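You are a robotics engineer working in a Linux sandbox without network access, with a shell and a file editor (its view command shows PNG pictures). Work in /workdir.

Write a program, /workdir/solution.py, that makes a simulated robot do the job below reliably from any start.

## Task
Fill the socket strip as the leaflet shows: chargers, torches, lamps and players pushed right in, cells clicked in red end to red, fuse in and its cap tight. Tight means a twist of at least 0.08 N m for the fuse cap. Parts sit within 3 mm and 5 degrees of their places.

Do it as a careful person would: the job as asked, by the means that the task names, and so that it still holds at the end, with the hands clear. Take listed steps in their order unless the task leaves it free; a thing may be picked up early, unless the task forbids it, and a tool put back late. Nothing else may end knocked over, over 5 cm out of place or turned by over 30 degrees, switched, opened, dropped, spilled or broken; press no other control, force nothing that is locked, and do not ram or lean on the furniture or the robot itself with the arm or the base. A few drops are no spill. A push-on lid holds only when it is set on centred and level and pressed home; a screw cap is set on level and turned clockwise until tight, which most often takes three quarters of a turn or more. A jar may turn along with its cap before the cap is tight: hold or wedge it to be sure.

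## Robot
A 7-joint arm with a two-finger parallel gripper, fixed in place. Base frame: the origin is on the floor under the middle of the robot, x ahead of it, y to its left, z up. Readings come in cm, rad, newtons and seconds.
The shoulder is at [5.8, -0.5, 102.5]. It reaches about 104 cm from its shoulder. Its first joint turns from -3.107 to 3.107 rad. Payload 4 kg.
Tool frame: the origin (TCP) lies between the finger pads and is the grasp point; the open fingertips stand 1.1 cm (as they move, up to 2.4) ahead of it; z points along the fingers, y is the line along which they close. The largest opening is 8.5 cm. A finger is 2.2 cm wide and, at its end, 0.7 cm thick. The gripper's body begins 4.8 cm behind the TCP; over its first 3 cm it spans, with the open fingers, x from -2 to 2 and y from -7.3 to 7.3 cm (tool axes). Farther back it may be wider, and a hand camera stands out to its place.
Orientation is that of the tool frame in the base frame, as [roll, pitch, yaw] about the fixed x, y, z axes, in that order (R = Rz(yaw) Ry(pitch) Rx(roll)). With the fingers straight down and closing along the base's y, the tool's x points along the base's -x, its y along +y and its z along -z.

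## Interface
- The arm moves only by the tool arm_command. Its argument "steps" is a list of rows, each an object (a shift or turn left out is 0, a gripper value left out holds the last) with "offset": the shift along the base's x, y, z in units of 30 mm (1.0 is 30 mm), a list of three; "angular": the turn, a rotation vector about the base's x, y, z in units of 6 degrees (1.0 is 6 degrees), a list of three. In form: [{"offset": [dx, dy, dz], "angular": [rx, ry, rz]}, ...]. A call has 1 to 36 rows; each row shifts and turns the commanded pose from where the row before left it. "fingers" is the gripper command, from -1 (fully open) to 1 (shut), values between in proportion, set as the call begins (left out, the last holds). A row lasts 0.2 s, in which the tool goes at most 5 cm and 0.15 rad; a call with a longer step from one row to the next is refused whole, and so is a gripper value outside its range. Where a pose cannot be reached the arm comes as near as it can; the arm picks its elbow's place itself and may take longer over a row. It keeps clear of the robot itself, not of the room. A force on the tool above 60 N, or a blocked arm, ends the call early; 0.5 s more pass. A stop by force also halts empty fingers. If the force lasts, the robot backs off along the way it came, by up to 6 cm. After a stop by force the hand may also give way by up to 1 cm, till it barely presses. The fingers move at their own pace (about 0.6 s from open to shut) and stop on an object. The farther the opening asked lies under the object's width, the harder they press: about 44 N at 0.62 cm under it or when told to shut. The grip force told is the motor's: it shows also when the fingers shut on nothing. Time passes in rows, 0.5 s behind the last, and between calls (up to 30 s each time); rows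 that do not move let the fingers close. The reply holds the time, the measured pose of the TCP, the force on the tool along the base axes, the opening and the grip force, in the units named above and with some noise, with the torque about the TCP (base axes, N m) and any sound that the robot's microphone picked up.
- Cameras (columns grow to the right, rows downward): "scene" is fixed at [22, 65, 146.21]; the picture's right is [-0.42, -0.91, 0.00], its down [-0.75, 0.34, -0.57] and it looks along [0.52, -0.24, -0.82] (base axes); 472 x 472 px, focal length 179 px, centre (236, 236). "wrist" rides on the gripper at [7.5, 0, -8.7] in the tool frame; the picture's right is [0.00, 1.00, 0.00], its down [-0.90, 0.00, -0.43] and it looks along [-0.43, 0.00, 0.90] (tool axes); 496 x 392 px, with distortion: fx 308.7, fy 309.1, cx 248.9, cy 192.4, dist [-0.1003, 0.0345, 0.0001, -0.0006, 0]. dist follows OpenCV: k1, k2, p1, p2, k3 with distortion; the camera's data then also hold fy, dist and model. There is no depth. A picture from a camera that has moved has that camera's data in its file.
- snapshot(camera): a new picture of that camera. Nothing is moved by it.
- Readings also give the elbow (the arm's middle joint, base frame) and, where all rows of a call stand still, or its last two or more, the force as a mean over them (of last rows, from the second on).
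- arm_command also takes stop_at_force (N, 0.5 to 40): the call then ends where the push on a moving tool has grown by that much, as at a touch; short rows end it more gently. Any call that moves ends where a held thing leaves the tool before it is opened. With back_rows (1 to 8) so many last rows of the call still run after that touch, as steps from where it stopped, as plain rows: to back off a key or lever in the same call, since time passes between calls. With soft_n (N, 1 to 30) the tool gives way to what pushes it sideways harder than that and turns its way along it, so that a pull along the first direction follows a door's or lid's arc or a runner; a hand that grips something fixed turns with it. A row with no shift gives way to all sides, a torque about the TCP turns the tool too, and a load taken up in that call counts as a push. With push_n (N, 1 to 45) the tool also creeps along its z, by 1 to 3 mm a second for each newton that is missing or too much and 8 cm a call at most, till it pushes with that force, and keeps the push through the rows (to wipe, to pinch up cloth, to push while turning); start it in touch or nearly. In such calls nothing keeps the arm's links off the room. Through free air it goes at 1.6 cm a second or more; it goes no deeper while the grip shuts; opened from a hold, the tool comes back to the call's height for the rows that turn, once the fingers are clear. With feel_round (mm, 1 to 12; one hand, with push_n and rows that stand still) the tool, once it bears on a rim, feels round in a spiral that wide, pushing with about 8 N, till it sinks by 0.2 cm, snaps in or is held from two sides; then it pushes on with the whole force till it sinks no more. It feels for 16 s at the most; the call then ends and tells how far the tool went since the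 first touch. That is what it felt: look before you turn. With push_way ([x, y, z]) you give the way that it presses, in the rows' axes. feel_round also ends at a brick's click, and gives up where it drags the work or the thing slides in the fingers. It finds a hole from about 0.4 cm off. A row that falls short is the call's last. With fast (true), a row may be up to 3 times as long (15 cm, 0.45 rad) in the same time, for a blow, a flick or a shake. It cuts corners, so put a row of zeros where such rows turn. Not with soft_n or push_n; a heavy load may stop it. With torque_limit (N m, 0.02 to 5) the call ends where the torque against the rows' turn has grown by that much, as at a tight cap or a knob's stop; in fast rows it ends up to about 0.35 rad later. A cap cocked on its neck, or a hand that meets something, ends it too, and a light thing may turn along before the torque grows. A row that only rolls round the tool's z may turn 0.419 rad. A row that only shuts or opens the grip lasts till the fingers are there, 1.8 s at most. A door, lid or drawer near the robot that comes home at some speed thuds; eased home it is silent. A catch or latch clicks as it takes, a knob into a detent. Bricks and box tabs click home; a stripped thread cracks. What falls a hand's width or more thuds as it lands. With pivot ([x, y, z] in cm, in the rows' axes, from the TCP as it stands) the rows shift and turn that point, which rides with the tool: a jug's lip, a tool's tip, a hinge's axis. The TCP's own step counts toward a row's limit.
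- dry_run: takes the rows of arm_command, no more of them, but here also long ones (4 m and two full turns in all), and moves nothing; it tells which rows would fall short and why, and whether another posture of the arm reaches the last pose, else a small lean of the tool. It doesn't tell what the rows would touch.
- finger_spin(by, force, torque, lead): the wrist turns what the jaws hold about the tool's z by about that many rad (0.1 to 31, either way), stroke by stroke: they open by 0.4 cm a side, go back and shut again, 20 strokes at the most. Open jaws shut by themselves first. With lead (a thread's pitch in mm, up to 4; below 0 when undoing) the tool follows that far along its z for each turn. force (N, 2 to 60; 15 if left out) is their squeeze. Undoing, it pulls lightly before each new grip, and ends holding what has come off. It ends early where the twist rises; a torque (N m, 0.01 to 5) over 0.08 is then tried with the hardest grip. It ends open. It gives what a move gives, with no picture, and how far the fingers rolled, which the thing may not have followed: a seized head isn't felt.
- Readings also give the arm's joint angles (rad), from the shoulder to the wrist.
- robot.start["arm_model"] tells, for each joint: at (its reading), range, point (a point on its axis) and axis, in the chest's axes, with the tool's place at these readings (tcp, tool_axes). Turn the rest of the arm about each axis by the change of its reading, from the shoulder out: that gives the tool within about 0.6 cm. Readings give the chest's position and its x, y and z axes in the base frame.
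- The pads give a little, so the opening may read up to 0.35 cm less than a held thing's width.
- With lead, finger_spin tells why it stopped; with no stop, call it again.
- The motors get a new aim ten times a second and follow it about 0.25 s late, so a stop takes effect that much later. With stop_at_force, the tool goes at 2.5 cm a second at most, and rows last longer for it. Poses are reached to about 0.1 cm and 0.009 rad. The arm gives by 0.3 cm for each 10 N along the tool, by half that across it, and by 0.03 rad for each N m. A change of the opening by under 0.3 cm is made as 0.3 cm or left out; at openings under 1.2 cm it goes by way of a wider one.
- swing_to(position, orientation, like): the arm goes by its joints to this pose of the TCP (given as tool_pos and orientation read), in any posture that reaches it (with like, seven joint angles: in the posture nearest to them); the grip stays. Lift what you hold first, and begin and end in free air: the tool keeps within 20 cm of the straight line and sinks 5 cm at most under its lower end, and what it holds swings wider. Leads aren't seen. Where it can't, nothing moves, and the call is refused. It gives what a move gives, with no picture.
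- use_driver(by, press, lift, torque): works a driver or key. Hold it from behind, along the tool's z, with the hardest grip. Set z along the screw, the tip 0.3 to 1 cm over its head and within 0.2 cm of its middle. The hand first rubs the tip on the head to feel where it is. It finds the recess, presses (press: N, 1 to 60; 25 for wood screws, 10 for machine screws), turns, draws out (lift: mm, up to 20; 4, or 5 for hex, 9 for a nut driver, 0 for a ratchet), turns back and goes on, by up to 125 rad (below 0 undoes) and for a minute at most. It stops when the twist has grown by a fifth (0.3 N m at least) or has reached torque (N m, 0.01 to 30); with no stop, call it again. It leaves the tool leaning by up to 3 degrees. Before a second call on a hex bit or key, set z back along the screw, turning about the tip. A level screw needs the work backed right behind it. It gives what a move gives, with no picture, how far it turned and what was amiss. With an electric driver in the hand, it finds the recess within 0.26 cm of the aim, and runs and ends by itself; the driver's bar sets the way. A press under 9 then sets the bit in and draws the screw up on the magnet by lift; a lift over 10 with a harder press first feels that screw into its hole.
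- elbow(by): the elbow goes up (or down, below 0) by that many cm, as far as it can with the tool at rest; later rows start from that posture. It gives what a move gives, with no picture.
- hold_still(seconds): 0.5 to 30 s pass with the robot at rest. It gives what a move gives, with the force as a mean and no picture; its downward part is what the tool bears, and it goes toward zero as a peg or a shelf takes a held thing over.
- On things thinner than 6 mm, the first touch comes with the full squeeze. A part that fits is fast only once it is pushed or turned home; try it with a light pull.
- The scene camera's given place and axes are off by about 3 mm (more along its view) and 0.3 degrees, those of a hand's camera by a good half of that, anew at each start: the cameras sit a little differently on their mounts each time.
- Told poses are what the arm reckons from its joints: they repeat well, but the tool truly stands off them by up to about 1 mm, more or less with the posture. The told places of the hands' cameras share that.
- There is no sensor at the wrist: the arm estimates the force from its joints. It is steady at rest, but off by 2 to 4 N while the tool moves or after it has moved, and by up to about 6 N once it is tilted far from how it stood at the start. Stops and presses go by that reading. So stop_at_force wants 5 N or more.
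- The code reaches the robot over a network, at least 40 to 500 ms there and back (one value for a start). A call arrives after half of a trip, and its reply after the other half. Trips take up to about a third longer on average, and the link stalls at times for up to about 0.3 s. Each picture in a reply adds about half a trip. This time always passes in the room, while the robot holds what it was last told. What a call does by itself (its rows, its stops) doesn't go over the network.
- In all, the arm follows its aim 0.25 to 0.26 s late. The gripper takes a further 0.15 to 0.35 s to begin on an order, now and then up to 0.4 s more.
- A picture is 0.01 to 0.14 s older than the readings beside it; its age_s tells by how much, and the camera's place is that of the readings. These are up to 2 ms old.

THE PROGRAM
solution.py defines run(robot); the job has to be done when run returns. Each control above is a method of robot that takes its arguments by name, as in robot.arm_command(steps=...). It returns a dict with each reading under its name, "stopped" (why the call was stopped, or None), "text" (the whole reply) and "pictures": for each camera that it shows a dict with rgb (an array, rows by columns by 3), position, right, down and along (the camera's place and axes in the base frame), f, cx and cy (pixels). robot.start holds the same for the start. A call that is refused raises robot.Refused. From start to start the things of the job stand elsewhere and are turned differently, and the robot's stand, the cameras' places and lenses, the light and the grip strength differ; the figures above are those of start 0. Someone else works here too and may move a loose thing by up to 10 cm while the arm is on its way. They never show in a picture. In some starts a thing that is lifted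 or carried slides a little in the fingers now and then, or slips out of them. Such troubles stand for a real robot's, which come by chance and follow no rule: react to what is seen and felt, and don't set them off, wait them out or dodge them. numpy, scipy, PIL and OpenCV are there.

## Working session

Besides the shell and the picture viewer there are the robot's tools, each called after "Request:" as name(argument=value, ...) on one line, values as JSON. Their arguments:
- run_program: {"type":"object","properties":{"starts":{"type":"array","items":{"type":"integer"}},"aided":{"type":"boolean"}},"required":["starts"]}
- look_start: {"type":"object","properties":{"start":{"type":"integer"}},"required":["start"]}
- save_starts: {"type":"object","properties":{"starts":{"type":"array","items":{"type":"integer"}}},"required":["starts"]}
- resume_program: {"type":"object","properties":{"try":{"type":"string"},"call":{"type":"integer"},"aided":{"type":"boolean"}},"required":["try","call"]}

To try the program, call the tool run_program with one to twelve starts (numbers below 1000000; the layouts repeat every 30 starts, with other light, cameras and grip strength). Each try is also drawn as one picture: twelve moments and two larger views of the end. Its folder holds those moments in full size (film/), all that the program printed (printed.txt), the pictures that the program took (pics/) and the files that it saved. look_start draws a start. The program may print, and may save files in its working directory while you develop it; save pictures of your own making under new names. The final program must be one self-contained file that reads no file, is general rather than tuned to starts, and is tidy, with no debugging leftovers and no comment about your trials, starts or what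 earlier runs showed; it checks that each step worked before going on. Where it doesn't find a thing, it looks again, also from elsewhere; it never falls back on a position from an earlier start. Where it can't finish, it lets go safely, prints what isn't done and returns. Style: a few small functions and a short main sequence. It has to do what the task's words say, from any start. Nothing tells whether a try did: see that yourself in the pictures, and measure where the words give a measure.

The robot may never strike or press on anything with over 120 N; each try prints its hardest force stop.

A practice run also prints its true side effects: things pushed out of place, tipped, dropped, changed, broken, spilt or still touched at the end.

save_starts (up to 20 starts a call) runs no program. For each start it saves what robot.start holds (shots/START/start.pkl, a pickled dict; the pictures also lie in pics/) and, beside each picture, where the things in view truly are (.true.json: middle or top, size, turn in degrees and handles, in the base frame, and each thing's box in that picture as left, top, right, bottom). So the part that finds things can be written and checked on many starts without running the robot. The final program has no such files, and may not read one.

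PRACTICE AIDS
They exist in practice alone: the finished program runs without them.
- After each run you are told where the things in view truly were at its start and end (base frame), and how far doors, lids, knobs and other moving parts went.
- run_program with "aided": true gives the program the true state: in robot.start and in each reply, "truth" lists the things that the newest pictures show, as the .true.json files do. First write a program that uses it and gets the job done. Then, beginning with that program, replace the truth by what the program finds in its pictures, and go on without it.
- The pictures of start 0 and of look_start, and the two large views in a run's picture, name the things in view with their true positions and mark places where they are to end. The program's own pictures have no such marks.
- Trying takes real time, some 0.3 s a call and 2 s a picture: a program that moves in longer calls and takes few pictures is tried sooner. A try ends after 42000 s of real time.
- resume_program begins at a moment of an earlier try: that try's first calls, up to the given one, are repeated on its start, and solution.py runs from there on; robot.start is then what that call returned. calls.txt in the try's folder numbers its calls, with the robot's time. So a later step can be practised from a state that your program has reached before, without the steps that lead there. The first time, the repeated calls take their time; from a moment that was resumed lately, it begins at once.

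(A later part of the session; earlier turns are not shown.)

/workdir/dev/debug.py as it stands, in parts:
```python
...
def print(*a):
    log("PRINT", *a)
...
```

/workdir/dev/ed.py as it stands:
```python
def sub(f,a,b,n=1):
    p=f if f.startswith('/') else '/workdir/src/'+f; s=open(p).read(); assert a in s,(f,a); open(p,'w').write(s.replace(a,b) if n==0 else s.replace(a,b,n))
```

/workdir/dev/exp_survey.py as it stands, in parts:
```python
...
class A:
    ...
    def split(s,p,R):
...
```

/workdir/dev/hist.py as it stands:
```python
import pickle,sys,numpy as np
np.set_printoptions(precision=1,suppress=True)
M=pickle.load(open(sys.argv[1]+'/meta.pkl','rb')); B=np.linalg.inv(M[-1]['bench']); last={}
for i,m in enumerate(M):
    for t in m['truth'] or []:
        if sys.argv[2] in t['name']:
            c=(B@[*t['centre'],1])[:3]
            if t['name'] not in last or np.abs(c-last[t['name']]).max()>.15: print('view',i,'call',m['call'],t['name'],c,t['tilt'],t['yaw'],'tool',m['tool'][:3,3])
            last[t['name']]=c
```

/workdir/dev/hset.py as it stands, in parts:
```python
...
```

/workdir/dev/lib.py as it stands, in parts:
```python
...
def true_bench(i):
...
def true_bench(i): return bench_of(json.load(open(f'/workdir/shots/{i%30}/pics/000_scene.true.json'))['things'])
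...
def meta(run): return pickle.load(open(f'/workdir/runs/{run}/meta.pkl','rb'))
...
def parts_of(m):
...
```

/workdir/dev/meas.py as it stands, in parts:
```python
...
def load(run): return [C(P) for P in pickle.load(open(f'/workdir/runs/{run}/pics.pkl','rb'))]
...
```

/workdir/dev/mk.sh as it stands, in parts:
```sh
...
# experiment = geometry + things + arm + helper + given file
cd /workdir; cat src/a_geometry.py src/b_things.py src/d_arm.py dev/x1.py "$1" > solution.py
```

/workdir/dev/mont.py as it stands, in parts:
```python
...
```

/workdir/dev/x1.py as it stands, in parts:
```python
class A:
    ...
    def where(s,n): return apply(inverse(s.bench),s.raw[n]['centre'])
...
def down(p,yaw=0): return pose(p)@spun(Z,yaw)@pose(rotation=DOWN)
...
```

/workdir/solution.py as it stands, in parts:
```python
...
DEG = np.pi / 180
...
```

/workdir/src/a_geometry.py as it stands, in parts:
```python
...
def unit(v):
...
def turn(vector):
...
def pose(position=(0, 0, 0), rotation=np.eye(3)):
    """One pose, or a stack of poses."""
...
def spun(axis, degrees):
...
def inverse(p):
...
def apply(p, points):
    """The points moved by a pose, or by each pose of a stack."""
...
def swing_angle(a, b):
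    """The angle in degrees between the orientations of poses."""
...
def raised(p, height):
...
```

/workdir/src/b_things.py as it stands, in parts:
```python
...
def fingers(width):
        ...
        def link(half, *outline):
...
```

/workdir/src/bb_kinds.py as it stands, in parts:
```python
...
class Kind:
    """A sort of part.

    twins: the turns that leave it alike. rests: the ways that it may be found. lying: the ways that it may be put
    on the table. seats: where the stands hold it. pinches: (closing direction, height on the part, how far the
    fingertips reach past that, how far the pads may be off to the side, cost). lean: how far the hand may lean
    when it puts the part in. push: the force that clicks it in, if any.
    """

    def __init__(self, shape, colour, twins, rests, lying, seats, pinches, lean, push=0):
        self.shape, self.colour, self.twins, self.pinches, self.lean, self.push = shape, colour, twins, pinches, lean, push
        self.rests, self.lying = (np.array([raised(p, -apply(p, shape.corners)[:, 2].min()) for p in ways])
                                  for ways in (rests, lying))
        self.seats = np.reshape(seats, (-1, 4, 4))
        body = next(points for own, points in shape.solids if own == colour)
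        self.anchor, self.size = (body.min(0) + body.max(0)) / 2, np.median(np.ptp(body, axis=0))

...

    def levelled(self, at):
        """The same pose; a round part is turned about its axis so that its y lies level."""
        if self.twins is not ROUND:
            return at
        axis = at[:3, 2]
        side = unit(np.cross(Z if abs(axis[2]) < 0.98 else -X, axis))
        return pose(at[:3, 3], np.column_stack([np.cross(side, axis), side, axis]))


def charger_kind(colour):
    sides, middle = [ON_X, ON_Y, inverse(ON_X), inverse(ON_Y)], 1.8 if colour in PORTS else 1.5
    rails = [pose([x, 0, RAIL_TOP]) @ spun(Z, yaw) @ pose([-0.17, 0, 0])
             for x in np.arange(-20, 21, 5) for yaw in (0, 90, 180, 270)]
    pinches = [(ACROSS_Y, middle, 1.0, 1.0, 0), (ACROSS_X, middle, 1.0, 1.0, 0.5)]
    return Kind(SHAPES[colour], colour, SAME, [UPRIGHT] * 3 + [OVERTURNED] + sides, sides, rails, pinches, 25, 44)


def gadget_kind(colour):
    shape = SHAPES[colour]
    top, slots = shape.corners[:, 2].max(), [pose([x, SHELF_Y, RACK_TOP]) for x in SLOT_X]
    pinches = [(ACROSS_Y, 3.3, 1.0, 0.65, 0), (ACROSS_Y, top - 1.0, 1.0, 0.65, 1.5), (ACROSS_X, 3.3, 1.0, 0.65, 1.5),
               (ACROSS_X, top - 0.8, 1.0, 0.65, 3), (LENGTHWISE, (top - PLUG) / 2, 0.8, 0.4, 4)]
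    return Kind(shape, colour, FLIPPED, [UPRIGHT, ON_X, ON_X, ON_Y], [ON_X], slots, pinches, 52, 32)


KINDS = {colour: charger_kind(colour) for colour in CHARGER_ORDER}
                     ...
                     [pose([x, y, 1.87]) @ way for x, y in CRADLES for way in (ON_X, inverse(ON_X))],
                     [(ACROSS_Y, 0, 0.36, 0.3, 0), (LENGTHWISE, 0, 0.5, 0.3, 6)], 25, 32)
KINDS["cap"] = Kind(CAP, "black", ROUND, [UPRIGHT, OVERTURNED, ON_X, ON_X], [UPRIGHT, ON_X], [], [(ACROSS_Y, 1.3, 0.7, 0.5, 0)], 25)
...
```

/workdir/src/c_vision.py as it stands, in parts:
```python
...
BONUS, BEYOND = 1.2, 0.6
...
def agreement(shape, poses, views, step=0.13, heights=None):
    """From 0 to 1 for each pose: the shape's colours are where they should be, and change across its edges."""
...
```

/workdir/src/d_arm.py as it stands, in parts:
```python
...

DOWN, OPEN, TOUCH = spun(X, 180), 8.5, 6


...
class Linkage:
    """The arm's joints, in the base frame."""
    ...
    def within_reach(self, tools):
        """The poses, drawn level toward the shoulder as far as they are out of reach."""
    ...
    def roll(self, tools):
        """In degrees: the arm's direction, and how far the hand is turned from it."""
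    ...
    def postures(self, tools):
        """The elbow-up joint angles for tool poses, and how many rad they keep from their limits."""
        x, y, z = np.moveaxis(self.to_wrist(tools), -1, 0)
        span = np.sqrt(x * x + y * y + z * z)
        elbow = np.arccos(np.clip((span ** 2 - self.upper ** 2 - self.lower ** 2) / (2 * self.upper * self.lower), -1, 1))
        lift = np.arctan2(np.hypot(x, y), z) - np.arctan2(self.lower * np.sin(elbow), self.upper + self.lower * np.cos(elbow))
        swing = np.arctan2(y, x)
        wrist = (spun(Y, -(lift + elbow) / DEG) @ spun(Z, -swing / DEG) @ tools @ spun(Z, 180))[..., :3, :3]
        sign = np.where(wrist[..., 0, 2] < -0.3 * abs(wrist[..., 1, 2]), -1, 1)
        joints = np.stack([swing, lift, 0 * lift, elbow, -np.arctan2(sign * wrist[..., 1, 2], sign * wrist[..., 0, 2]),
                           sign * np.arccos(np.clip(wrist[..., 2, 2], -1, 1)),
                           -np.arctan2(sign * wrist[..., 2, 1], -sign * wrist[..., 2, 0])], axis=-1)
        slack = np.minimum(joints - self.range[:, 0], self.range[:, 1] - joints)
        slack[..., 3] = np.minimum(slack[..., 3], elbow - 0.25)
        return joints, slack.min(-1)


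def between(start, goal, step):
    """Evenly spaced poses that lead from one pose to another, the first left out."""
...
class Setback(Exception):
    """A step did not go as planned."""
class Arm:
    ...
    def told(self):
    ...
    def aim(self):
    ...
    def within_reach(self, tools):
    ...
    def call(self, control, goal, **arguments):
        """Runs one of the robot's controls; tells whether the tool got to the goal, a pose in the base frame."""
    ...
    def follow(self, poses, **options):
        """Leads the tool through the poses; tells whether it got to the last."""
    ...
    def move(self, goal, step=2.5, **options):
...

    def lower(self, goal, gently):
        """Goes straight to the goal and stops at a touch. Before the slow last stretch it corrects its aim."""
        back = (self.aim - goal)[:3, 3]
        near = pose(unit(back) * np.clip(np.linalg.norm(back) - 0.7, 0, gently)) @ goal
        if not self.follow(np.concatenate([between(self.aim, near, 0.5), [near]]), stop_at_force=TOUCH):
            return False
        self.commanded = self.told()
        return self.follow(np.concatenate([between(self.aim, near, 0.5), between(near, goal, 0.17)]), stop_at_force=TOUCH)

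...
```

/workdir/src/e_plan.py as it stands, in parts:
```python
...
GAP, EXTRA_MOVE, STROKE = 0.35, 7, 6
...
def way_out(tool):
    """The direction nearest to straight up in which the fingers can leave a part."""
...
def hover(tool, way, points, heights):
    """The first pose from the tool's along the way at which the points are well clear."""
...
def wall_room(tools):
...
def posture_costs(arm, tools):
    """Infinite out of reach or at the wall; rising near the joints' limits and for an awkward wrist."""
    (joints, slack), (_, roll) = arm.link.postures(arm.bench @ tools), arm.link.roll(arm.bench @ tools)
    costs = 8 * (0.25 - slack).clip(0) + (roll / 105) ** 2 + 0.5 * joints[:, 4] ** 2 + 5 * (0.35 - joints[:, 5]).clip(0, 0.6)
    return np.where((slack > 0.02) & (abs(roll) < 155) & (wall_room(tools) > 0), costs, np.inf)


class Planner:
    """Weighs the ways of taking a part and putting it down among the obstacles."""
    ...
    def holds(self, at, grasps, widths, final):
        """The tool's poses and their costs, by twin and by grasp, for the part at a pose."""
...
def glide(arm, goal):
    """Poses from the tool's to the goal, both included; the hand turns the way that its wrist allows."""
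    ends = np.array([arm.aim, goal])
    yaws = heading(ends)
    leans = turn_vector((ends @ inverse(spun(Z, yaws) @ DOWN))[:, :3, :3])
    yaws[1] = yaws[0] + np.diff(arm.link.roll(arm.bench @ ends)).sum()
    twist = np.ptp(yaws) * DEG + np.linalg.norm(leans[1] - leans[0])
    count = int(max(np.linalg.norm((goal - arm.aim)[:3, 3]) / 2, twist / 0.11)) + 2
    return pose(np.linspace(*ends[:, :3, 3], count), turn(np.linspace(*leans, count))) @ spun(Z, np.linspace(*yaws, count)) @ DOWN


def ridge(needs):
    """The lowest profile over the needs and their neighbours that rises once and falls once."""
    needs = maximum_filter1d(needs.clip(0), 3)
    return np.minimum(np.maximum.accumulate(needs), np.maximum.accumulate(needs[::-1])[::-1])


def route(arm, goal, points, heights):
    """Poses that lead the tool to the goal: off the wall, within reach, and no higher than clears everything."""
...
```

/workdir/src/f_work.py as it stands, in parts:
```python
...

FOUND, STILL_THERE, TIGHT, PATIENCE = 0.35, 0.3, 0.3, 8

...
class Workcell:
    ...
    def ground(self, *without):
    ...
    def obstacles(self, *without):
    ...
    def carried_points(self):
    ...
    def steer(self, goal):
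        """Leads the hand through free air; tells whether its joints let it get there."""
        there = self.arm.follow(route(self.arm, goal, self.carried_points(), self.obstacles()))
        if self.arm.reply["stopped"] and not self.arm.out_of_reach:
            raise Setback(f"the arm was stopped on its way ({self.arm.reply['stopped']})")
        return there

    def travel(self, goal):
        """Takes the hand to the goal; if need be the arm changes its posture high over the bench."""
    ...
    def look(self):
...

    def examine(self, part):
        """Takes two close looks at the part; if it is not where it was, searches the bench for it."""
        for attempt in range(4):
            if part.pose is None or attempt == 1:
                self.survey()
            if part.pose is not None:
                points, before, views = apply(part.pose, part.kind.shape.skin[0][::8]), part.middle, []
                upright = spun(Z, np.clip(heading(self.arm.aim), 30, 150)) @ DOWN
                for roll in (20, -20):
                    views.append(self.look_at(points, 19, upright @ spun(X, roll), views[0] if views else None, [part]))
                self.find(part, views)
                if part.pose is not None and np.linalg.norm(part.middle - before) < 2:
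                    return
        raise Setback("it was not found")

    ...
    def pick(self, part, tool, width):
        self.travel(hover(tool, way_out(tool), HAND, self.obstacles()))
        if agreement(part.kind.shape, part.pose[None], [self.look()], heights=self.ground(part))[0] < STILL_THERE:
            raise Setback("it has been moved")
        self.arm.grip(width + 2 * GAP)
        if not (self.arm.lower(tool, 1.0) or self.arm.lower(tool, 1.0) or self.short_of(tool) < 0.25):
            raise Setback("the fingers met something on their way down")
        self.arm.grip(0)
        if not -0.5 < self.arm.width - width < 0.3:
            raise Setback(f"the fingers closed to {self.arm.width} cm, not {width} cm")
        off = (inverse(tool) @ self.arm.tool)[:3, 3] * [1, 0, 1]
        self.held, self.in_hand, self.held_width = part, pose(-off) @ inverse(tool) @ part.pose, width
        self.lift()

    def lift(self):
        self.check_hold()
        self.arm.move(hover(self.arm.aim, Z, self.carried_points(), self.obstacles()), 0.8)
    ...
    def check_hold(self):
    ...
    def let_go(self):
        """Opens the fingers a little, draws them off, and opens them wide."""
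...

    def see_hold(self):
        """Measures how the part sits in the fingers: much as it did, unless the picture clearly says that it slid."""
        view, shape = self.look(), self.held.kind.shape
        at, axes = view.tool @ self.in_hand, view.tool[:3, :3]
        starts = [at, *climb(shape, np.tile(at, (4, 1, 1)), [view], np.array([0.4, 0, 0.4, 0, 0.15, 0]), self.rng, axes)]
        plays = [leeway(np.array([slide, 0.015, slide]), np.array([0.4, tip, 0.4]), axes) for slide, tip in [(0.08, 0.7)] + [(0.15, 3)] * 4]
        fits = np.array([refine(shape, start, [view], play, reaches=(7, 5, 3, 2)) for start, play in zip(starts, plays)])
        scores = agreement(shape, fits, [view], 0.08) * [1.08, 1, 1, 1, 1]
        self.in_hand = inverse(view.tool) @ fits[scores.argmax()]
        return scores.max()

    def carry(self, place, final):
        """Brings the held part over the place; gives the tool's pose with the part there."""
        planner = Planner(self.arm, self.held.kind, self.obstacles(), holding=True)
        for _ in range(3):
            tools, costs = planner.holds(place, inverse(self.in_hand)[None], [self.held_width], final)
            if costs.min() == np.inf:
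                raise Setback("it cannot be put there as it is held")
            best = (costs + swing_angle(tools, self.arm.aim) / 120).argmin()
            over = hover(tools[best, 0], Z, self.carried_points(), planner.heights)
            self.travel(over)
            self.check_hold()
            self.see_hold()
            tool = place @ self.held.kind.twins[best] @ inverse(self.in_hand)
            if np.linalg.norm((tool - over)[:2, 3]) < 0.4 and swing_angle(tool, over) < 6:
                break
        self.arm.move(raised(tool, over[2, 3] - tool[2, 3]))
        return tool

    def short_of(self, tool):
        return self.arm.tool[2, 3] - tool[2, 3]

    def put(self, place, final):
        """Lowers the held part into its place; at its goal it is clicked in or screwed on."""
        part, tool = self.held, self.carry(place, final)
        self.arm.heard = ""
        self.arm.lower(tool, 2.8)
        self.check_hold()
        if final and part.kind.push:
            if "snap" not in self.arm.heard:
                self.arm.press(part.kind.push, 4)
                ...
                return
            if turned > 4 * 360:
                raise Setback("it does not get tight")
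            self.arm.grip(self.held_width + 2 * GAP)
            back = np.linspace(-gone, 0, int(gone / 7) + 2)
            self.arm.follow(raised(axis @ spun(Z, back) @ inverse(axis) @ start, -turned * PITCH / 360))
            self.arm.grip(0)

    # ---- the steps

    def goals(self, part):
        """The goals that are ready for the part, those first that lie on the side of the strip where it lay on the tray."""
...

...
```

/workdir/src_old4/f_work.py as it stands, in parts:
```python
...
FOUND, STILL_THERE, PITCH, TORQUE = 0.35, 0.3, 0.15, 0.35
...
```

```bash
cd /workdir
python dev/sec.py 019_start3 "teal" 22; echo; python dev/sec.py 019_start8 "fuse" 42 | cut -c1-150
```

```text
 515 == FIT teal charger #183
 524 find teal charger 0.70 at [20.78 -0.06 3.73] tilt 0 err [-0.05 0.01 -0.14] tt 0 views [38, 39]
 524 plan [20.8 -0.05 5.88] lean 0 slant 0 yaw 0 w 5.2 -> goal 0.2s
 546 hold 0.70 moved [-0.05 0.04 -0.03 0.85 0.28 -0.18] w 5.2 at [-5.28 9.53 8.84] tilt 1 err [-0.17 0.03 -0.13] tt 0 view 41
 548 put [-5.19 9.57 7. ] lean 1 slant 1 yaw -0
 549 #199 z 8.34 F [0.3, -0.3, -1.2] Tz 0.19 w 5.2 TOUCH 
 552 #200 z 7.71 F [-2.6, 8.6, 6.6] Tz 0.67 w 5.2 {'went': [-0.1, -0.04, -0.52]}
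 570 PRINT teal charger: it did not click in
 573 hold 0.68 moved [ 0.05 0.01 0.01 0.36 -0.11 0.37] w 5.2 at [-4.19 8.9 8.03] tilt 1 err [-0.13 0.04 -0.14] tt 2 view 42
 575 put [-5.24 9.59 7.01] lean 1 slant 1 yaw 0
 576 #206 z 8.15 F [-1.5, 3.3, 1.5] Tz 0.09 w 5.2 TOUCH 
 580 #207 z 6.75 F [-3.1, -1.1, 4.5] Tz 0.26 w 5.2 SANK {'went': [-0.1, -0.02, -1.38], 'heard': 'snap'}

 54 == FIT fuse #29
 76 find fuse 0.71 at [24.3 -8.53 2.01] tilt 0 err [-0.08 -0.02 0.04] tt 0 views [15, 16]
 76 plan [24.28 -8.54 4.96] lean 0 slant 0 yaw 60 w 0.6 -> goal 0.3s
 94 hold 0.50 moved [ -0.08 0. 0.67 0. -31.22 0. ] w 0.63 at [-22.44 9.54 6.78] tilt 31 err [ 0.03 -0.07 -0.61] tt 2 view 18
 96 hold 0.57 moved [ 0.01 0. 0.01 0. -0.03 0. ] w 0.63 at [-22.42 9.56 7.4 ] tilt 0 err [ 0.12 0.16 -0.58] tt 31 view 19
 98 put [-23.23 7.94 7.52] lean 31 slant 0 yaw 60
 99 #47 z 8.17 F [-1.3, -0.8, 1.3] Tz 0.3 w 0.63 TOUCH 
 102 #48 z 7.54 F [-1.1, -0.1, 0.5] Tz 0.29 w 0.59 SANK {'went': [-0.62, -0.3, -0.65]}
 117 == FIT fuse cap #51
 127 find fuse cap 0.74 at [ 28.35 -14.24 1.24] tilt 91 err [-0.11 0.08 0.07] tt 90 views [20, 21]
 127 plan [ 28.33 -15.93 2.95] lean 41 slant 0 yaw -91 w 2.6 -> [ 34.8 -11.2 0.01 0. 0. -45. ] 8.8s
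 158 hold 0.75 moved [ 0.19 0. 0.02 0. 22.44 0. ] w 2.55 at [ 34.87 -11.36 3.21] tilt 22 err [0.1 0.07 0.24] tt 2 view 23
 161 hold 0.78 moved [-0.03 0. 0.01 0.03 -0.29 0.01] w 2.55 at [ 34.72 -11.38 3.06] tilt 0 err [0.09 0.05 0.19] tt 22 view 24
 162 put [ 33.72 -11.2 3.31] lean 28 slant 0 yaw 0
 163 #69 z 3.75 F [-1.2, -0.4, 0.1] Tz 0.26 w 2.55 TOUCH 
 170 == FIT fuse cap #72
 176 find fuse cap 0.64 at [ 33.89 -11.13 1.03] tilt 1 err [-0.1 0.09 0.06] tt 0 views [25, 26]
 176 plan [ 33.91 -11.11 2.95] lean 1 slant -0 yaw 45 w 2.6 -> goal 0.2s
 187 #84 z 10.39 F [-1.0, 0.7, -0.1] Tz 0.13 w 2.62 {'out of reach, approached as far as the arm can': 'row 32 (row 32: joint 7 at its end (1 is at th
 198 PRINT fuse cap: the robot refused a move (it found no way there; nothing moved)
 204 hold 0.70 moved [-0.07 -0. -0.03 -0.01 -0.05 0. ] w 2.62 at [-22.23 9.28 8.44] tilt 0 err [0.03 0.02 0.16] tt 0 view 28
 204 put [-22.38 9.56 7.3 ] lean 0 slant -0 yaw 135
 206 #91 z 7.63 F [-1.6, 0.1, 1.4] Tz 0.26 w 2.62 TOUCH 
 210 #92 z 7.32 F [-0.4, 5.3, 8.2] Tz 0.31 w 2.59 {'out of reach, approached as far as the arm can': 'row 3 (row 3: joint 7 at its end (1 is at the sh
 227 PRINT fuse cap: it did not go onto its thread
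 229 hold 0.67 moved [ 0.12 -0. 0.09 -0.03 0.03 -0. ] w 2.55 at [-22.33 9.57 5.47] tilt 0 err [-0.07 0.31 -2.82] tt 0 view 29
 230 put [-22.29 9.47 7.38] lean 0 slant -0 yaw 135
 232 #98 z 7.60 F [-0.5, 0.1, 0.2] Tz 0.03 w 2.55 TOUCH {'out of reach, approached as far as the arm can': 'row 3 (row 3: joint 7 at its end (1 is at 
 233 #99 z 7.59 F [0.1, 0.3, 0.1] Tz 0.12 w 2.55 SANK {'out of reach, approached as far as the arm can': 'row 3 (row 3: joint 7 at its end (1 is at th
 238 #100 z 7.55 F [-0.9, 3.9, 0.0] Tz 0.23 w 2.55 
 250 #104 z 7.58 F [-1.6, 3.0, 0.7] Tz 0.27 w 2.55 
 264 #108 z 7.55 F [-1.1, 1.0, 0.6] Tz 0.21 w 2.55 
 276 #112 z 7.54 F [0.2, 2.2, -0.4] Tz 0.18 w 2.55 
 287 #116 z 7.62 F [-3.4, 0.3, -0.9] Tz 0.12 w 2.55 
 298 #120 z 7.53 F [-0.1, 2.5, -0.2] Tz 0.25 w 2.55 
 311 #124 z 7.58 F [-1.1, 2.3, -0.9] Tz 0.13 w 2.55 
 322 #128 z 7.60 F [-0.7, -0.6, 1.2] Tz -0.09 w 2.55 stopped in row 20: the torque grew by the amount asked; the commanded 
 333 #132 z 7.31 F [-1.1, -0.1, 0.5] Tz 0.19 w 2.62 stopped in row 4: the torque grew by the amount asked; the commanded p 
```

```bash
cd /workdir && head -c 1500 runs/019_start8/calls.txt; echo; for r in 8 3; do grep -h "lag\|swing" runs/019_start$r/log.txt | sed 's/  */ /g' | awk 'NR%7==1' | sed 's/lag \[[^]]*\] [0-9.]*//' | cut -c1-140 | head -24; done; python - <<'E'
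import pickle
s=pickle.load(open('/workdir/shots/8/start.pkl','rb')); print(s['arm_model']['range'], s['joint angles'], s['elbow'], s.keys())
E
```

```text
1 8.4 s swing_to
2 8.5 s snapshot
3 12.4 s swing_to
4 12.5 s snapshot
5 14.1 s snapshot
6 17.4 s arm_command
7 17.5 s snapshot
8 21.7 s arm_command
9 21.8 s snapshot
10 25.5 s arm_command
11 25.6 s snapshot
12 29.4 s arm_command
13 29.4 s snapshot
14 35.4 s arm_command
15 35.5 s snapshot
16 37.8 s arm_command
17 37.9 s snapshot
18 40.4 s arm_command
19 40.5 s snapshot
20 43.1 s arm_command
21 43.2 s snapshot
22 45.5 s arm_command
23 45.6 s snapshot
24 48.6 s arm_command
25 48.7 s snapshot
26 51.0 s arm_command
27 51.1 s snapshot
28 53.5 s arm_command
29 53.6 s snapshot
30 73.2 s arm_command
31 73.3 s snapshot
32 76.0 s arm_command
33 76.1 s snapshot
34 79.4 s arm_command
35 79.5 s snapshot
36 81.4 s arm_command
37 83.0 s arm_command
38 85.0 s arm_command
39 86.2 s arm_command
40 87.7 s arm_command
41 94.0 s arm_command
42 94.1 s snapshot
43 96.5 s arm_command
44 96.6 s snapshot
45 97.5 s arm_command
46 98.7 s arm_command
47 102.2 s arm_command
48 112.7 s arm_command
49 114.2 s arm_command
50 115.5 s arm_command
51 117.1 s arm_command
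52 124.3 s arm_command
53 124.4 s snapshot
54 127.0 s arm_command
55 127.1 s snapshot
56 144.1 s arm_command
57 144.2 s snapshot
58 145.7 s arm_command
59 147.7 s arm_command
60 149.7 s arm_command
61 150.9 s arm_command
62 152.4 s arm_command
63 158.3 s arm_command
64 158.4 s snapshot
65 161.0 s arm_command
66 161.1 s snapshot
67 162.0 s arm_command
68 163.2 s arm_command
69 165.8 s arm_command
70 167.1 s arm_command
71 168.3 s arm_command
72 16
 8 swing True [-0. -6.02 34.92] lean 26 slant 0 yaw 90 [1.098, 0.351, -0.113, 1.62, 0.045, 1.171, 1.923] -> [0.874, 0.145, 0.051, 1.693, 0.0
 163  [-0.17 0.93 -0.59 1.7 -1.77 -0.86 1.1 ]
 374  [ 0.78 0.79 0.25 1.57 -0.27 0.8 0.38]
 466  [ 0.56 0.94 -0.13 1.08 0.13 1.12 1.67]
 575  [ 0.6 0.86 0.56 1.59 -0.56 0.86 -0.59]
 652  [ 0.76 0.76 0.56 1.87 -0.61 0.68 -0.64]
 766  [ 0.82 1.03 0.88 1.05 -0.75 1.35 -0.85]
 844  [ 0.9 0.87 0.07 1.08 -0.01 1.19 1.51]
1318  [ 1.45 0.84 1. 1.9 -0.72 0.81 -0.9 ]
 8 swing True [-0. -6.02 34.92] lean 26 slant 0 yaw 90 [1.264, 0.314, 0.026, 1.475, -0.009, 1.349, 1.908] -> [0.695, 0.131, 0.037, 1.709, 0.
 137  [ 0.2 0.9 -0.01 1.4 0.08 0.89 0.8 ]
 238  [ 0.9 1.07 -0.28 0.93 0.15 1.06 0.74]
 339  [ 1.03 1.24 0.04 0.42 -0.13 1.55 -1. ]
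 549  [ 0.89 1.06 0.21 0.81 -0.2 1.3 -1.52]
 667  [ 0.52 1.19 0.28 0.52 -0.27 1.45 -1.16]
 766  [ 1.45 1.22 0.96 1.35 -0.02 0.95 -1.68]
 900  [ 0.72 0.9 0.57 1.5 -0.55 0.9 -0.76]
 985  [ 0.9 0.8 0.58 1.76 -0.59 0.76 -0.8 ]
1067  [ 0.88 0.8 0.58 1.75 -0.61 0.79 -0.77]
1160  [ 0.87 0.77 -0.2 1.63 0.18 0.79 1.22]
1310  [ 0.56 0.8 -0.03 1.69 -0.64 0.88 -0.89]
1456  [-0.36 0.83 -0.4 1.71 -0.28 0.34 -1.98]
1569  [-0.63 1.09 -0.73 1.8 0.08 0.02 -2.11]
1693  [ 0.35 1.29 -1.34 0.79 0.78 1.44 1.26]
1831  [ 1.37 0.93 -0.07 1.7 1.79 0.44 0.87]
1913  [ 0.35 1.23 -0.97 0.73 0.16 1.4 1.53]
2036  [ 0.26 0.82 0.1 1.87 -0.38 -0.07 0.2 ]
2175  [ 0.27 0.89 0.09 1.93 -0.23 -0.36 0. ]
2316  [ 0.23 0.86 0.13 2.08 -0.03 -0.48 -0.14]
2464  [-0.07 1.28 0.04 0.78 -0.76 1.26 -1.18]
2577  [ 0.52 1.07 -0.55 0.74 0.03 1.4 1.54]
2745  [ 0.35 1.16 0.37 0.85 -0.38 1.18 0.74]
2856  [ 0.58 1.06 -0.28 0.78 -0.23 1.35 1.68]
[[-3.05433, 3.05433], [-2.19911, 2.19911], [-3.05433, 3.05433], [0.03491, 2.53073], [-3.05433, 3.05433], [-2.04204, 2.04204], [-3.05433, 3.05433]] [1.098, 0.351, -0.113, 1.62, 0.045, 1.171, 1.923] [13.0, 12.6, 141.99] dict_keys(['stopped', 'text', 'time_s', 'tool_pos', 'orientation', 'ft_force', 'ft_torque', 'width', 'finger_force', 'joint angles', 'elbow', 'chest position', 'chest axes', 'pictures', 'arm_model'])
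```

```bash
cd /workdir && for r in 2 3 6; do python dev/sec.py 019_start$r "FIT fuse #" 9 "lag|find|plan|hold" | cut -c1-130; done; python dev/hist.py runs/019_start8 "fuse cap" | tail -3;  echo; for r in 2 3 6 8; do python dev/sec.py 019_start$r "charger" 200 "lag|find|plan|hold" | grep -v FIT | awk '/ put /{z=$5; sub(/\]/,"",z); gsub(/\[/,"",$0)} /TOUCH/{printf "%.2f ", $4-z} END{print ""}'; done; for r in 2 3 6 8; do python dev/sec.py 019_start$r "FIT cell" 200 "lag|find|plan|hold" | grep -v FIT | awk '/ put /{z=$5; sub(/\]/,"",z)} /TOUCH/{printf "%.2f ", $4-z} /snap/{printf "(%.2f) ", $4-z} END{print ""}'; done
```

```text
 57 == FIT fuse #29
 100 put [-22.33 9.5 7.39] lean 0 slant -0 yaw 60
 60 == FIT fuse #29
 106 put [-22.31 9.54 7.36] lean 0 slant -0 yaw 60
 54 == FIT fuse #29
 102 put [-22.44 9.09 8.38] lean 39 slant 0 yaw 75
view 25 call 74 fuse cap [ 34.  -11.2   1.1] 0 53.0 tool [ 37.  -13.4   9.5]
view 28 call 88 fuse cap [-22.3   9.2   8.4] 0 142.0 tool [-22.3   9.3  10.5]
view 30 call 140 fuse cap [-22.3   9.5   5.1] 0 142.0 tool [ 2.7  0.8 12.2]

1.92 0.97 1.43 1.16 1.64 
1.13 1.34 1.14 1.39 1.24 1.20 
1.22 1.14 1.48 1.16 1.87 
1.22 1.07 1.45 1.06 1.19 
0.53 (0.02) (-0.21) 0.42 (0.02) 0.52 (-0.01) 
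(-0.11) 0.46 (-0.07) 0.45 (-0.06) 0.37 (-0.11) 
(-0.07) 0.38 (-0.09) 0.44 (-0.10) 0.86 (0.28) 
0.42 (-0.04) 0.42 (-0.08) 0.44 (0.03) 0.43 (0.70) (0.03) 
```

```bash
cd /workdir
python - <<'E'
exec(open('/workdir/dev/ed.py').read())
sub('d_arm.py','''        sign = np.where(wrist[..., 0, 2] < -0.3 * abs(wrist[..., 1, 2]), -1, 1)
        joints = np.stack([swing, lift, 0 * lift, elbow, -np.arctan2(sign * wrist[..., 1, 2], sign * wrist[..., 0, 2]),
                           sign * np.arccos(np.clip(wrist[..., 2, 2], -1, 1)),
                           -np.arctan2(sign * wrist[..., 2, 1], -sign * wrist[..., 2, 0])], axis=-1)
''','''        joints = np.stack([swing, lift, 0 * lift, elbow, -np.arctan2(wrist[..., 1, 2], wrist[..., 0, 2]),
                           np.arccos(np.clip(wrist[..., 2, 2], -1, 1)), -np.arctan2(wrist[..., 2, 1], -wrist[..., 2, 0])], axis=-1)
''')
E
cat > /tmp/a.py <<'E'
exec(open('/workdir/dev/lib.py').read())
s=pickle.load(open('/workdir/shots/3/start.pkl','rb')); L=Linkage(s); print(L.upper,L.lower,L.hand,L.shoulder)
for r in (42,55,70):
  for lx,ly in ((0,0),(45,0),(0,-20),(0,-40),(30,-40),(0,40)):
    T=pose([r+5.8,0,76])@pose(rotation=turn(np.array([lx,ly,0])*DEG))@spun(Z,np.array([0,90]))@DOWN
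    j,sl=L.postures(T); print(r,(lx,ly),j[0],'J7@90 %.2f'%j[1,6],L.roll(T)[1],sl[0].round(2))
E
python /tmp/a.py
```

```text
42.080628559944316 31.442126200370105 30.950046849722217 [  5.99  -0.01 102.49]
42 (0, 0) [ 0.    0.7   0.    1.95  0.    0.49 -0.  ] J7@90 1.57 [-0.01 89.99] 0.58
42 (45, 0) [-0.48  0.96  0.    1.77 -0.82  1.03  1.14] J7@90 2.71 [ 27.62 117.62] 0.77
42 (0, -20) [ 0.    0.65  0.    2.31  3.14  0.16 -3.14] J7@90 -1.57 [-0.02 89.98] -0.09
42 (0, -40) [0.   0.88 0.   2.6  3.14 1.04 3.14] J7@90 -1.57 [-0.03 89.97] -0.09
42 (30, -40) [-0.56  0.97  0.    2.42 -2.11  0.98  2.78] J7@90 -1.93 [ 31.89 121.89] 0.11
42 (0, 40) [ 0.    1.13  0.    1.16 -0.    1.55 -0.  ] J7@90 1.57 [-0.01 89.99] 0.49
55 (0, 0) [ 0.    0.88  0.    1.47  0.    0.79 -0.  ] J7@90 1.57 [-0.01 89.99] 1.06
55 (45, 0) [-0.38  1.11  0.    1.29 -0.77  1.22  0.84] J7@90 2.41 [ 21.76 111.76] 0.82
55 (0, -20) [ 0.    0.77  0.    1.88  0.    0.15 -0.  ] J7@90 1.57 [-0.01 89.99] 0.65
55 (0, -40) [ 0.    0.83  0.    2.19  3.14  0.57 -3.14] J7@90 -1.57 [-0.02 89.98] -0.09
55 (30, -40) [-0.38  0.95  0.    2.05 -2.01  0.81  2.33] J7@90 -2.38 [ 21.63 111.63] 0.48
55 (0, 40) [ 0.    1.61  0.    0.   -0.    2.23 -0.  ] J7@90 1.57 [-0.01 89.99] -0.25
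70 (0, 0) [ 0.    1.24  0.    0.63  0.    1.27 -0.  ] J7@90 1.57 [-0.01 89.99] 0.38
70 (45, 0) [-0.3   1.57  0.    0.16 -0.75  1.67  0.32] J7@90 1.89 [ 17.4 107.4] -0.09
70 (0, -20) [ 0.    0.99  0.    1.28  0.    0.52 -0.  ] J7@90 1.57 [-0.01 89.99] 1.03
70 (0, -40) [ 0.    0.95  0.    1.67  3.14  0.18 -3.14] J7@90 -1.57 [-0.01 89.99] -0.09
70 (30, -40) [-0.27  1.06  0.    1.54 -1.69  0.66  1.78] J7@90 -2.94 [ 15.62 105.62] 0.99
70 (0, 40) [ 0.    1.6   0.    0.   -0.    2.24 -0.  ] J7@90 1.57 [-0.01 89.99] -0.25
```

```bash
cd /workdir && python - <<'E'
exec(open('/workdir/dev/ed.py').read())
s=open('/workdir/src/d_arm.py').read(); a=s.index('    def lower(self'); 
s=s[:a]+'''    def travel(self, poses):
        """Like follow, through free air; on the way the elbow is raised whenever it has drifted down."""
        for part in np.array_split(poses, (len(poses) + 19) // 20):
            if not self.follow(part):
                return False
            if abs(self.reply["joint angles"][2]) > 0.75:
                self.call(self.robot.elbow, None, by=30)
                self.move(part[-1])
        return True

    def swing(self, goal):
        goal = self.link.within_reach(self.bench @ goal)
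        return self.call(self.robot.swing_to, goal, position=goal[:3, 3].tolist(), like=self.link.postures(goal)[0].tolist(),
                         orientation=Rotation.from_matrix(goal[:3, :3]).as_euler("xyz").tolist())

    def grip(self, width):
        self.follow(self.aim[None], fingers=float(np.clip(1 - 2 * width / OPEN, -1, 1)))

    def lower(self, goal, gently):
        """Goes straight to the goal and stops at a touch. Before the slow last stretch it corrects its aim."""
        back = (self.aim - goal)[:3, 3]
        near = pose(unit(back) * np.clip(np.linalg.norm(back) - 0.7, 0, gently)) @ goal
        if not self.follow(np.concatenate([between(self.aim, near, 0.5), [near]]), stop_at_force=TOUCH):
            return False
        self.commanded = self.told()
        return self.follow(np.concatenate([between(self.aim, near, 0.5), between(near, goal, 0.17)]), stop_at_force=TOUCH)

    def tap(self, touch):
        """Lifts, goes over the pose and presses lightly past it; gives the height at which the tool is held up."""
        over = raised(touch, 0.6)
        self.follow(np.array([raised(self.aim, over[2, 3] - self.aim[2, 3])] * 2 + [over] * 2))
        self.move(raised(touch, -0.5), 0.3)
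        return self.tool[2, 3]

    def seek(self, goal):
        """From a touch over the goal, taps round about till one spot lets the held part in deeper, and stays there."""
        across = unit(np.cross(goal[:3, 1], Z))
        touches = pose(TAPS @ [across, np.cross(Z, across)]) @ raised(goal, self.tool[2, 3] - goal[2, 3])
        heights = []
        for touch in touches:
            heights.append(self.tap(touch))
            if len(heights) > 2 and min(heights) < np.sort(heights)[-2:].mean() - DEEPER:
                break
        if heights[-1] > min(heights) + DEEPER / 2:
            self.tap(touches[np.argmin(heights)])

    def feel_round(self):
        """Lets the robot feel, with a light push, for the rim that the held part fits over."""
        self.call(self.robot.arm_command, None, steps=[{}] * 3, push_n=8, feel_round=4, push_way=[0, 0, -1])

    def press(self, force):
        """Pushes straight down, ever harder up to the force or a click, and eases off again."""
        for _ in range(16):
            push = self.reply["ft_force"][2]
            if "snap" in self.heard or push > force or not self.move(raised(self.aim, -0.5 if push < force - 15 else -0.25), 0.17):
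                break
        self.move(raised(self.aim, self.tool[2, 3] - self.aim[2, 3]), 0.5)
'''
s=s.replace('''DOWN, OPEN, TOUCH = spun(X, 180), 8.5, 6
''','''DOWN, OPEN, TOUCH, DEEPER = spun(X, 180), 8.5, 6, 0.06
TAPS = np.array([(0.25, 0), (-0.25, 0), (0, 0)] + sorted(
    [(0.125 * i, 0.2 * j) for i, j in product(range(-6, 7), range(-2, 3)) if (i + j) % 2 == 0 and (j or abs(i) > 2)],
    key=lambda offset: np.hypot(offset[0], 1.7 * offset[1]))[:26])
''')
open('/workdir/src/d_arm.py','w').write(s)

sub('e_plan.py','''    """Infinite out of reach or at the wall; rising near the joints' limits and for an awkward wrist."""
    (joints, slack), (_, roll) = arm.link.postures(arm.bench @ tools), arm.link.roll(arm.bench @ tools)
    costs = 8 * (0.25 - slack).clip(0) + (roll / 105) ** 2 + 0.5 * joints[:, 4] ** 2 + 5 * (0.35 - joints[:, 5]).clip(0, 0.6)
    return np.where((slack > 0.02) & (abs(roll) < 155) & (wall_room(tools) > 0), costs, np.inf)
''','''    """Infinite out of reach, at the wall, or where the wrist would flip; rising near those limits."""
    (joints, slack), (_, roll) = arm.link.postures(arm.bench @ tools), arm.link.roll(arm.bench @ tools)
    sideways, bend, spin = joints[:, 4:].T
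    costs = 8 * (0.25 - slack).clip(0) + (spin / 1.8) ** 2 + 0.5 * sideways ** 2 + 10 * (0.45 - bend).clip(0)
    wrist_free = (abs(sideways) < 2) & (bend > 0.22) & (abs(spin) < 2.8) & (abs(spin - roll * DEG) < 3)
    return np.where((slack > 0.02) & wrist_free & (wall_room(tools) > 0), costs, np.inf)
''')
sub('e_plan.py','''    """Poses from the tool's to the goal, both included; the hand turns the way that its wrist allows."""''',
'''    """Poses from the tool's to the goal, both included. The hand turns the way that its wrist allows, and it leans
    less on the way if the wrist would else come straight."""''')
sub('e_plan.py','''    twist = np.ptp(yaws) * DEG + np.linalg.norm(leans[1] - leans[0])
    count = int(max(np.linalg.norm((goal - arm.aim)[:3, 3]) / 2, twist / 0.11)) + 2
    return pose(np.linspace(*ends[:, :3, 3], count), turn(np.linspace(*leans, count))) @ spun(Z, np.linspace(*yaws, count)) @ DOWN
''','''    twist = np.ptp(yaws) * DEG + np.linalg.norm(leans[1] - leans[0])
    count = int(max(np.linalg.norm((goal - arm.aim)[:3, 3]) / 2, twist / 0.11)) + 2
    for righting in (0, 0.5, 1):
        tilts = np.linspace(*leans, count) * (1 - righting * np.sin(np.linspace(0, np.pi, count)))[:, None]
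        path = pose(np.linspace(*ends[:, :3, 3], count), turn(tilts)) @ spun(Z, np.linspace(*yaws, count)) @ DOWN
        sideways, bend = arm.link.postures(arm.bench @ path)[0][:, 4:6].T
        if abs(sideways).max() < 2.2 and bend.min() > min(0.4, *bend[[0, -1]] - 0.05):
            break
    return path
''')

sub('f_work.py','there = self.arm.follow(route(','there = self.arm.travel(route(')
s=open('/workdir/src/f_work.py').read(); a=s.index('    def see_hold(self'); b=s.index('    # ---- the steps')
s=s[:a]+'''    def see_hold(self):
        """Looks whether the part has slid down between the fingers; only a clear picture is believed."""
        view, slides = self.look(), np.arange(-0.2, 2.1, 0.1)
        poses = pose(-np.outer(slides, way_out(view.tool))) @ view.tool @ self.in_hand
        scores = agreement(self.held.kind.shape, poses, [view], 0.1)
        if scores.max() > 1.25 * scores[slides < 0.25].max():
            self.in_hand = inverse(view.tool) @ poses[scores.argmax()]

    def carry(self, place, final):
        """Brings the held part over the place; gives the tool's pose with the part there."""
        planner = Planner(self.arm, self.held.kind, self.obstacles(), holding=True)
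        for _ in range(3):
            before = self.in_hand
            tools, costs = planner.holds(place, inverse(before)[None], [self.held_width], final)
            if costs.min() == np.inf:
                raise Setback("it cannot be put there as it is held")
            tool = tools[(costs + swing_angle(tools, self.arm.aim) / 120).argmin(), 0]
            self.travel(hover(tool, Z, self.carried_points(), planner.heights))
            self.check_hold()
            self.see_hold()
            if self.in_hand is before:
                return tool
        raise Setback("it keeps sliding in the fingers")

    def short_of(self, tool):
        return self.arm.tool[2, 3] - tool[2, 3]

    def put(self, place, final):
        """Lowers the held part into its place; at its goal it is clicked in or screwed on."""
        part, tool = self.held, self.carry(place, final)
        self.arm.heard = ""
        self.arm.lower(tool, 2.8)
        self.check_hold()
        if final and part.kind is KINDS["cap"]:
            self.screw_on(tool)
        elif final and part.kind.push:
            if self.short_of(tool) > part.kind.entry and "snap" not in self.arm.heard:
                self.arm.seek(tool)
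            self.arm.press(part.kind.push)
            if "snap" not in self.arm.heard:
                raise Setback("it did not click in")
        elif self.short_of(tool) > SEATED and (final or part.kind.is_seat(place)):
            self.arm.seek(tool)
            self.arm.press(12)
            if self.short_of(tool) > SEATED:
                raise Setback("it did not go down into its place")
        self.check_hold()
        self.let_go()
        if final:
            part.pose = place
            part.done = self.in_view(part, self.look())

    def screw_on(self, tool):
        """Sets the cap on its thread and turns it clockwise, stroke by stroke, till two strokes running end at the torque."""
        self.arm.feel_round()
        if self.short_of(tool) > SEATED:
            raise Setback("it did not go onto its thread")
        start, turned, stops = pose(self.arm.tool[:3, 3] - 0.1 * Z, tool[:3, :3]), 0.0, 0
        axis = pose(apply(start @ self.in_hand, np.zeros(3)))

        def stroke(first, last, sunk):
            steps = np.linspace(first, last, int(abs(last - first) / 5) + 2)
            return pose(np.outer(sunk + steps, -Z * PITCH / 360)) @ axis @ spun(Z, -steps) @ inverse(axis) @ start

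        self.arm.move(start, 0.2)
        while turned < 6 * 360:
            self.arm.follow(stroke(0, 15 * STROKE, turned)[1:], torque_limit=TIGHT)
            stops, gone = (stops + 1) * ("torque" in str(self.arm.reply["stopped"])), swing_angle(self.arm.tool, start)
            if stops and not turned:
                self.arm.follow(stroke(gone, 0, 0))
                raise Setback("it jammed on its thread")
            turned += gone
            if stops > 1 and gone < 25:
                return
            self.arm.grip(self.held_width + 2 * GAP)
            self.arm.follow(stroke(gone, 0, turned))
            self.arm.grip(0)
            self.check_hold()
        raise Setback("it does not get tight")

'''+s[b:]
open('/workdir/src/f_work.py','w').write(s)
sub('f_work.py','''        if agreement(part.kind.shape, part.pose[None], [self.look()], heights=self.ground(part))[0] < STILL_THERE:
            raise''','''        if not self.in_view(part, self.look()):
            raise''')
sub('f_work.py','''    def examine(self''','''    def in_view(self, part, view):
        """Whether the picture shows the part where it is thought to be."""
        return agreement(part.kind.shape, part.pose[None], [view], 0.2, self.ground(part))[0] > STILL_THERE

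    def examine(self''')
sub('f_work.py','''        self.lift()

    def lift''','''        self.lift()
        self.see_hold()

    def lift''')
sub('f_work.py','FOUND, STILL_THERE, TIGHT, PATIENCE = 0.35, 0.3, 0.3, 8','GLIMPSED, FOUND, STILL_THERE = 0.4, 0.5, 0.3\nSEATED, TIGHT, PATIENCE = 0.45, 0.3, 8')
sub('bb_kinds.py','''when it puts the part in. push: the force that clicks it in, if any.''','''when it puts the part in. push: the force that clicks it in, if any. entry: within this height of its goal it
    is surely in its hole.''')
sub('bb_kinds.py','''pinches, lean, push=0):
        self.shape, self.colour, self.twins, self.pinches, self.lean, self.push = shape, colour, twins, pinches, lean, push
''','''pinches, lean, push=0, entry=0.45):
        self.shape, self.colour, self.twins, self.pinches = shape, colour, twins, pinches
        self.lean, self.push, self.entry = lean, push, entry
''')
sub('bb_kinds.py','''    def levelled(self''','''    def is_seat(self, place):
        return any(np.allclose(place, seat) for seat in self.seats)

    def levelled(self''')
sub('bb_kinds.py','pinches, 25, 44)','pinches, 25, 48, 1.6)'); sub('bb_kinds.py','pinches, 52, 32)','pinches, 52, 42)'); sub('bb_kinds.py','6)], 25, 32)','6)], 25, 35, 0.9)')
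E
sed -n '/def survey/,/def pick/p' src/f_work.py | head -0
```

```text
(no output)
```

```bash
cd /workdir && cat > dev/layouts.py <<'E'
exec(open('/workdir/dev/lib.py').read())
class Fake:
    def __init__(s,i): s.start=pickle.load(open(f'/workdir/shots/{i}/start.pkl','rb'))
def things(i):
    T={}; B=true_bench(i); yaw0=np.degrees(np.arctan2(B[1,0],B[0,0]))
    for f in glob.glob(f'/workdir/shots/{i}/pics/*.true.json'):
        for t in json.load(open(f))['things']:
            if 'tilt' in t: T[t['name']+(str(np.round(t['centre'])) if 'rechargeable' in t['name'] else '')]=(apply(inverse(B),t['centre']),t['tilt'],(t['yaw']-yaw0+180)%360-180)
    return B,T
if __name__=='__main__':
  for i in range(30):
    B,T=things(i); r=apply(inverse(B),[5.8,0,73.])
    print(i,'robot %.0f,%.0f'%tuple(r[:2]),'n%d'%len(T),' '.join('%s(%.1f,%.1f,%.1f t%d y%.0f)'%(n.split()[0] if 'cap' not in n else 'cap',*c,t,y) for n,(c,t,y) in T.items() if t>3 and 'rechargeable' not in n))
E
python dev/layouts.py
```

```text
0 robot 7,-62 n16 teal(24.3,3.1,3.7 t18 y29) yellow(-24.1,-5.0,0.8 t85 y1)
1 robot -8,-57 n16 yellow(-26.9,-12.6,0.8 t85 y162)
2 robot -6,-57 n16 red(-15.4,-12.6,0.8 t85 y17) white(-27.3,2.9,2.4 t90 y-115) yellow(-22.7,-4.7,0.8 t85 y9)
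3 robot -3,-57 n16 white(-27.5,5.5,2.6 t90 y-120) yellow(-16.2,-14.4,0.8 t85 y175)
4 robot -12,-50 n16 red(-15.2,-15.1,0.6 t90 y-64) white(-31.3,3.2,2.4 t90 y-104) yellow(-24.1,-4.9,0.8 t85 y6) cap(31.8,-3.5,1.5 t23 y-96)
5 robot -8,-52 n16 red(-14.1,-12.2,0.8 t85 y3) white(-30.6,-2.7,2.6 t90 y-118) yellow(-26.2,-13.3,1.5 t97 y-90)
6 robot -8,-62 n16 red(-14.1,-13.0,0.8 t85 y178) teal(32.8,8.6,2.6 t90 y-174) yellow(-20.4,-15.1,0.6 t90 y-87)
7 robot -8,-47 n16 red(-13.8,-12.5,0.8 t85 y-176) yellow(-23.7,-15.2,0.6 t90 y-68)
8 robot -8,-52 n16 red(-15.8,-4.8,0.8 t85 y171) cap(28.5,-14.3,1.3 t90 y1)
9 robot 2,-57 n16 yellow(-25.3,-4.8,0.8 t85 y170)
10 robot -3,-62 n16 red(-16.0,-15.6,0.6 t90 y-94) yellow(-23.0,-4.5,0.8 t85 y172)
11 robot 2,-52 n16 red(-10.6,-13.4,0.8 t85 y-25) yellow(-25.7,-14.9,0.8 t84 y-90)
12 robot -8,-62 n16 teal(31.5,4.4,2.6 t90 y-158) yellow(-24.6,-13.9,0.8 t85 y-35)
13 robot -8,-47 n16 red(-16.4,-14.2,0.8 t85 y-171) yellow(-23.5,-12.5,0.8 t85 y-2)
14 robot -3,-57 n16 red(-11.3,-13.2,0.8 t85 y-178) yellow(-23.9,-14.6,0.8 t85 y-90)
15 robot -8,-47 n16 red(-15.4,-4.2,0.8 t85 y179) yellow(-24.6,-13.8,0.8 t85 y-17)
16 robot -6,-57 n16 black(-1.9,2.8,3.6 t13 y157) red(-10.9,-13.2,0.8 t85 y0) yellow(-23.9,-4.5,0.8 t85 y174) cap(32.5,-10.9,1.5 t23 y11)
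17 robot -8,-47 n16 red(-16.8,-13.5,0.8 t85 y-175) white(-29.7,1.4,2.4 t90 y-102)
18 robot 7,-52 n16 teal(31.6,0.6,2.6 t90 y127) yellow(-19.3,-13.9,0.8 t85 y54)
19 robot -8,-62 n16 red(-14.2,-4.6,0.8 t85 y6) teal(26.1,-1.1,3.8 t7 y-69) yellow(-20.2,-13.4,0.8 t85 y48)
20 robot 2,-62 n16 yellow(-27.0,-3.8,0.8 t85 y159) grey(10.9,2.8,3.6 t8 y14)
21 robot -3,-52 n16 red(-1.5,-15.9,0.8 t84 y-90) yellow(-23.4,-12.8,0.8 t85 y-15)
22 robot 2,-52 n16 red(-6.0,-16.0,0.7 t82 y-90) yellow(-16.5,-14.5,0.8 t85 y7)
23 robot 7,-57 n16 yellow(-22.7,-11.7,0.8 t85 y-177)
24 robot -8,-52 n16 black(-1.7,-1.3,3.6 t7 y165) yellow(-16.6,-14.4,0.8 t85 y-27)
25 robot -3,-57 n16 red(-10.4,-15.1,0.6 t90 y-63) yellow(-22.5,-14.7,0.8 t85 y6)
26 robot -3,-57 n16 red(-14.7,-11.9,0.8 t85 y179) teal(32.2,11.3,2.6 t90 y111) yellow(-22.7,-15.1,0.6 t90 y-68)
27 robot -3,-47 n16 red(-12.9,-4.8,0.8 t85 y2) teal(31.9,4.1,2.6 t90 y14) yellow(-15.1,-12.2,0.8 t85 y-179) cap(32.6,-10.1,1.5 t24 y51)
28 robot -8,-62 n16 red(-7.1,-12.9,0.8 t85 y8) teal(31.9,-0.6,2.6 t90 y-52) white(-31.7,3.7,2.6 t90 y-58) yellow(-23.0,-12.0,0.8 t85 y178)
29 robot 2,-62 n16 red(-12.1,-13.9,0.8 t85 y-156) yellow(-25.3,-12.9,0.8 t85 y-11)
```

```bash
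cd /workdir && cat > /tmp/a.py <<'E'
exec(open('/workdir/dev/layouts.py').read().split("if __name__")[0])
for i in (2,3,6,8):
    P=parts_of(meta(f'019_start{i}')[16]); B,T=things(i)
    for n,(c,t,y) in T.items():
        if t>3 and 'rech' not in n:
            at=[p for k,p in P.items() if k.split()[0]==n.split()[0] and k!='fuse'][0].pose
            print(i,n,t,round(y),'est z',np.degrees(np.arctan2(at[1,2],at[0,2])).round(),'x',at[:3,0])
E
python /tmp/a.py
```

```text
2 red usb torch 85 17 est z -162.0 x [-0.09  0.01 -1.  ]
2 white usb charger 90 -115 est z 156.0 x [-0.41 -0.91 -0.04]
2 yellow usb torch 85 9 est z -169.0 x [ 0.18 -0.84 -0.51]
3 white usb charger 90 -120 est z 151.0 x [-0.48 -0.88 -0.06]
3 yellow usb torch 85 175 est z -5.0 x [-0.03 -0.32 -0.95]
6 red usb torch 85 178 est z -3.0 x [ 0.09  0.1  -0.99]
6 teal cell charger 90 -174 est z 96.0 x [-0.99 -0.1  -0.01]
6 yellow usb torch 90 -87 est z -82.0 x [-0.02 -0.01 -1.  ]
8 red usb torch 85 171 est z -9.0 x [-0.01 -0.19 -0.98]
8 fuse cap 90 1 est z -91.0 x [ 0.    0.02 -1.  ]
```

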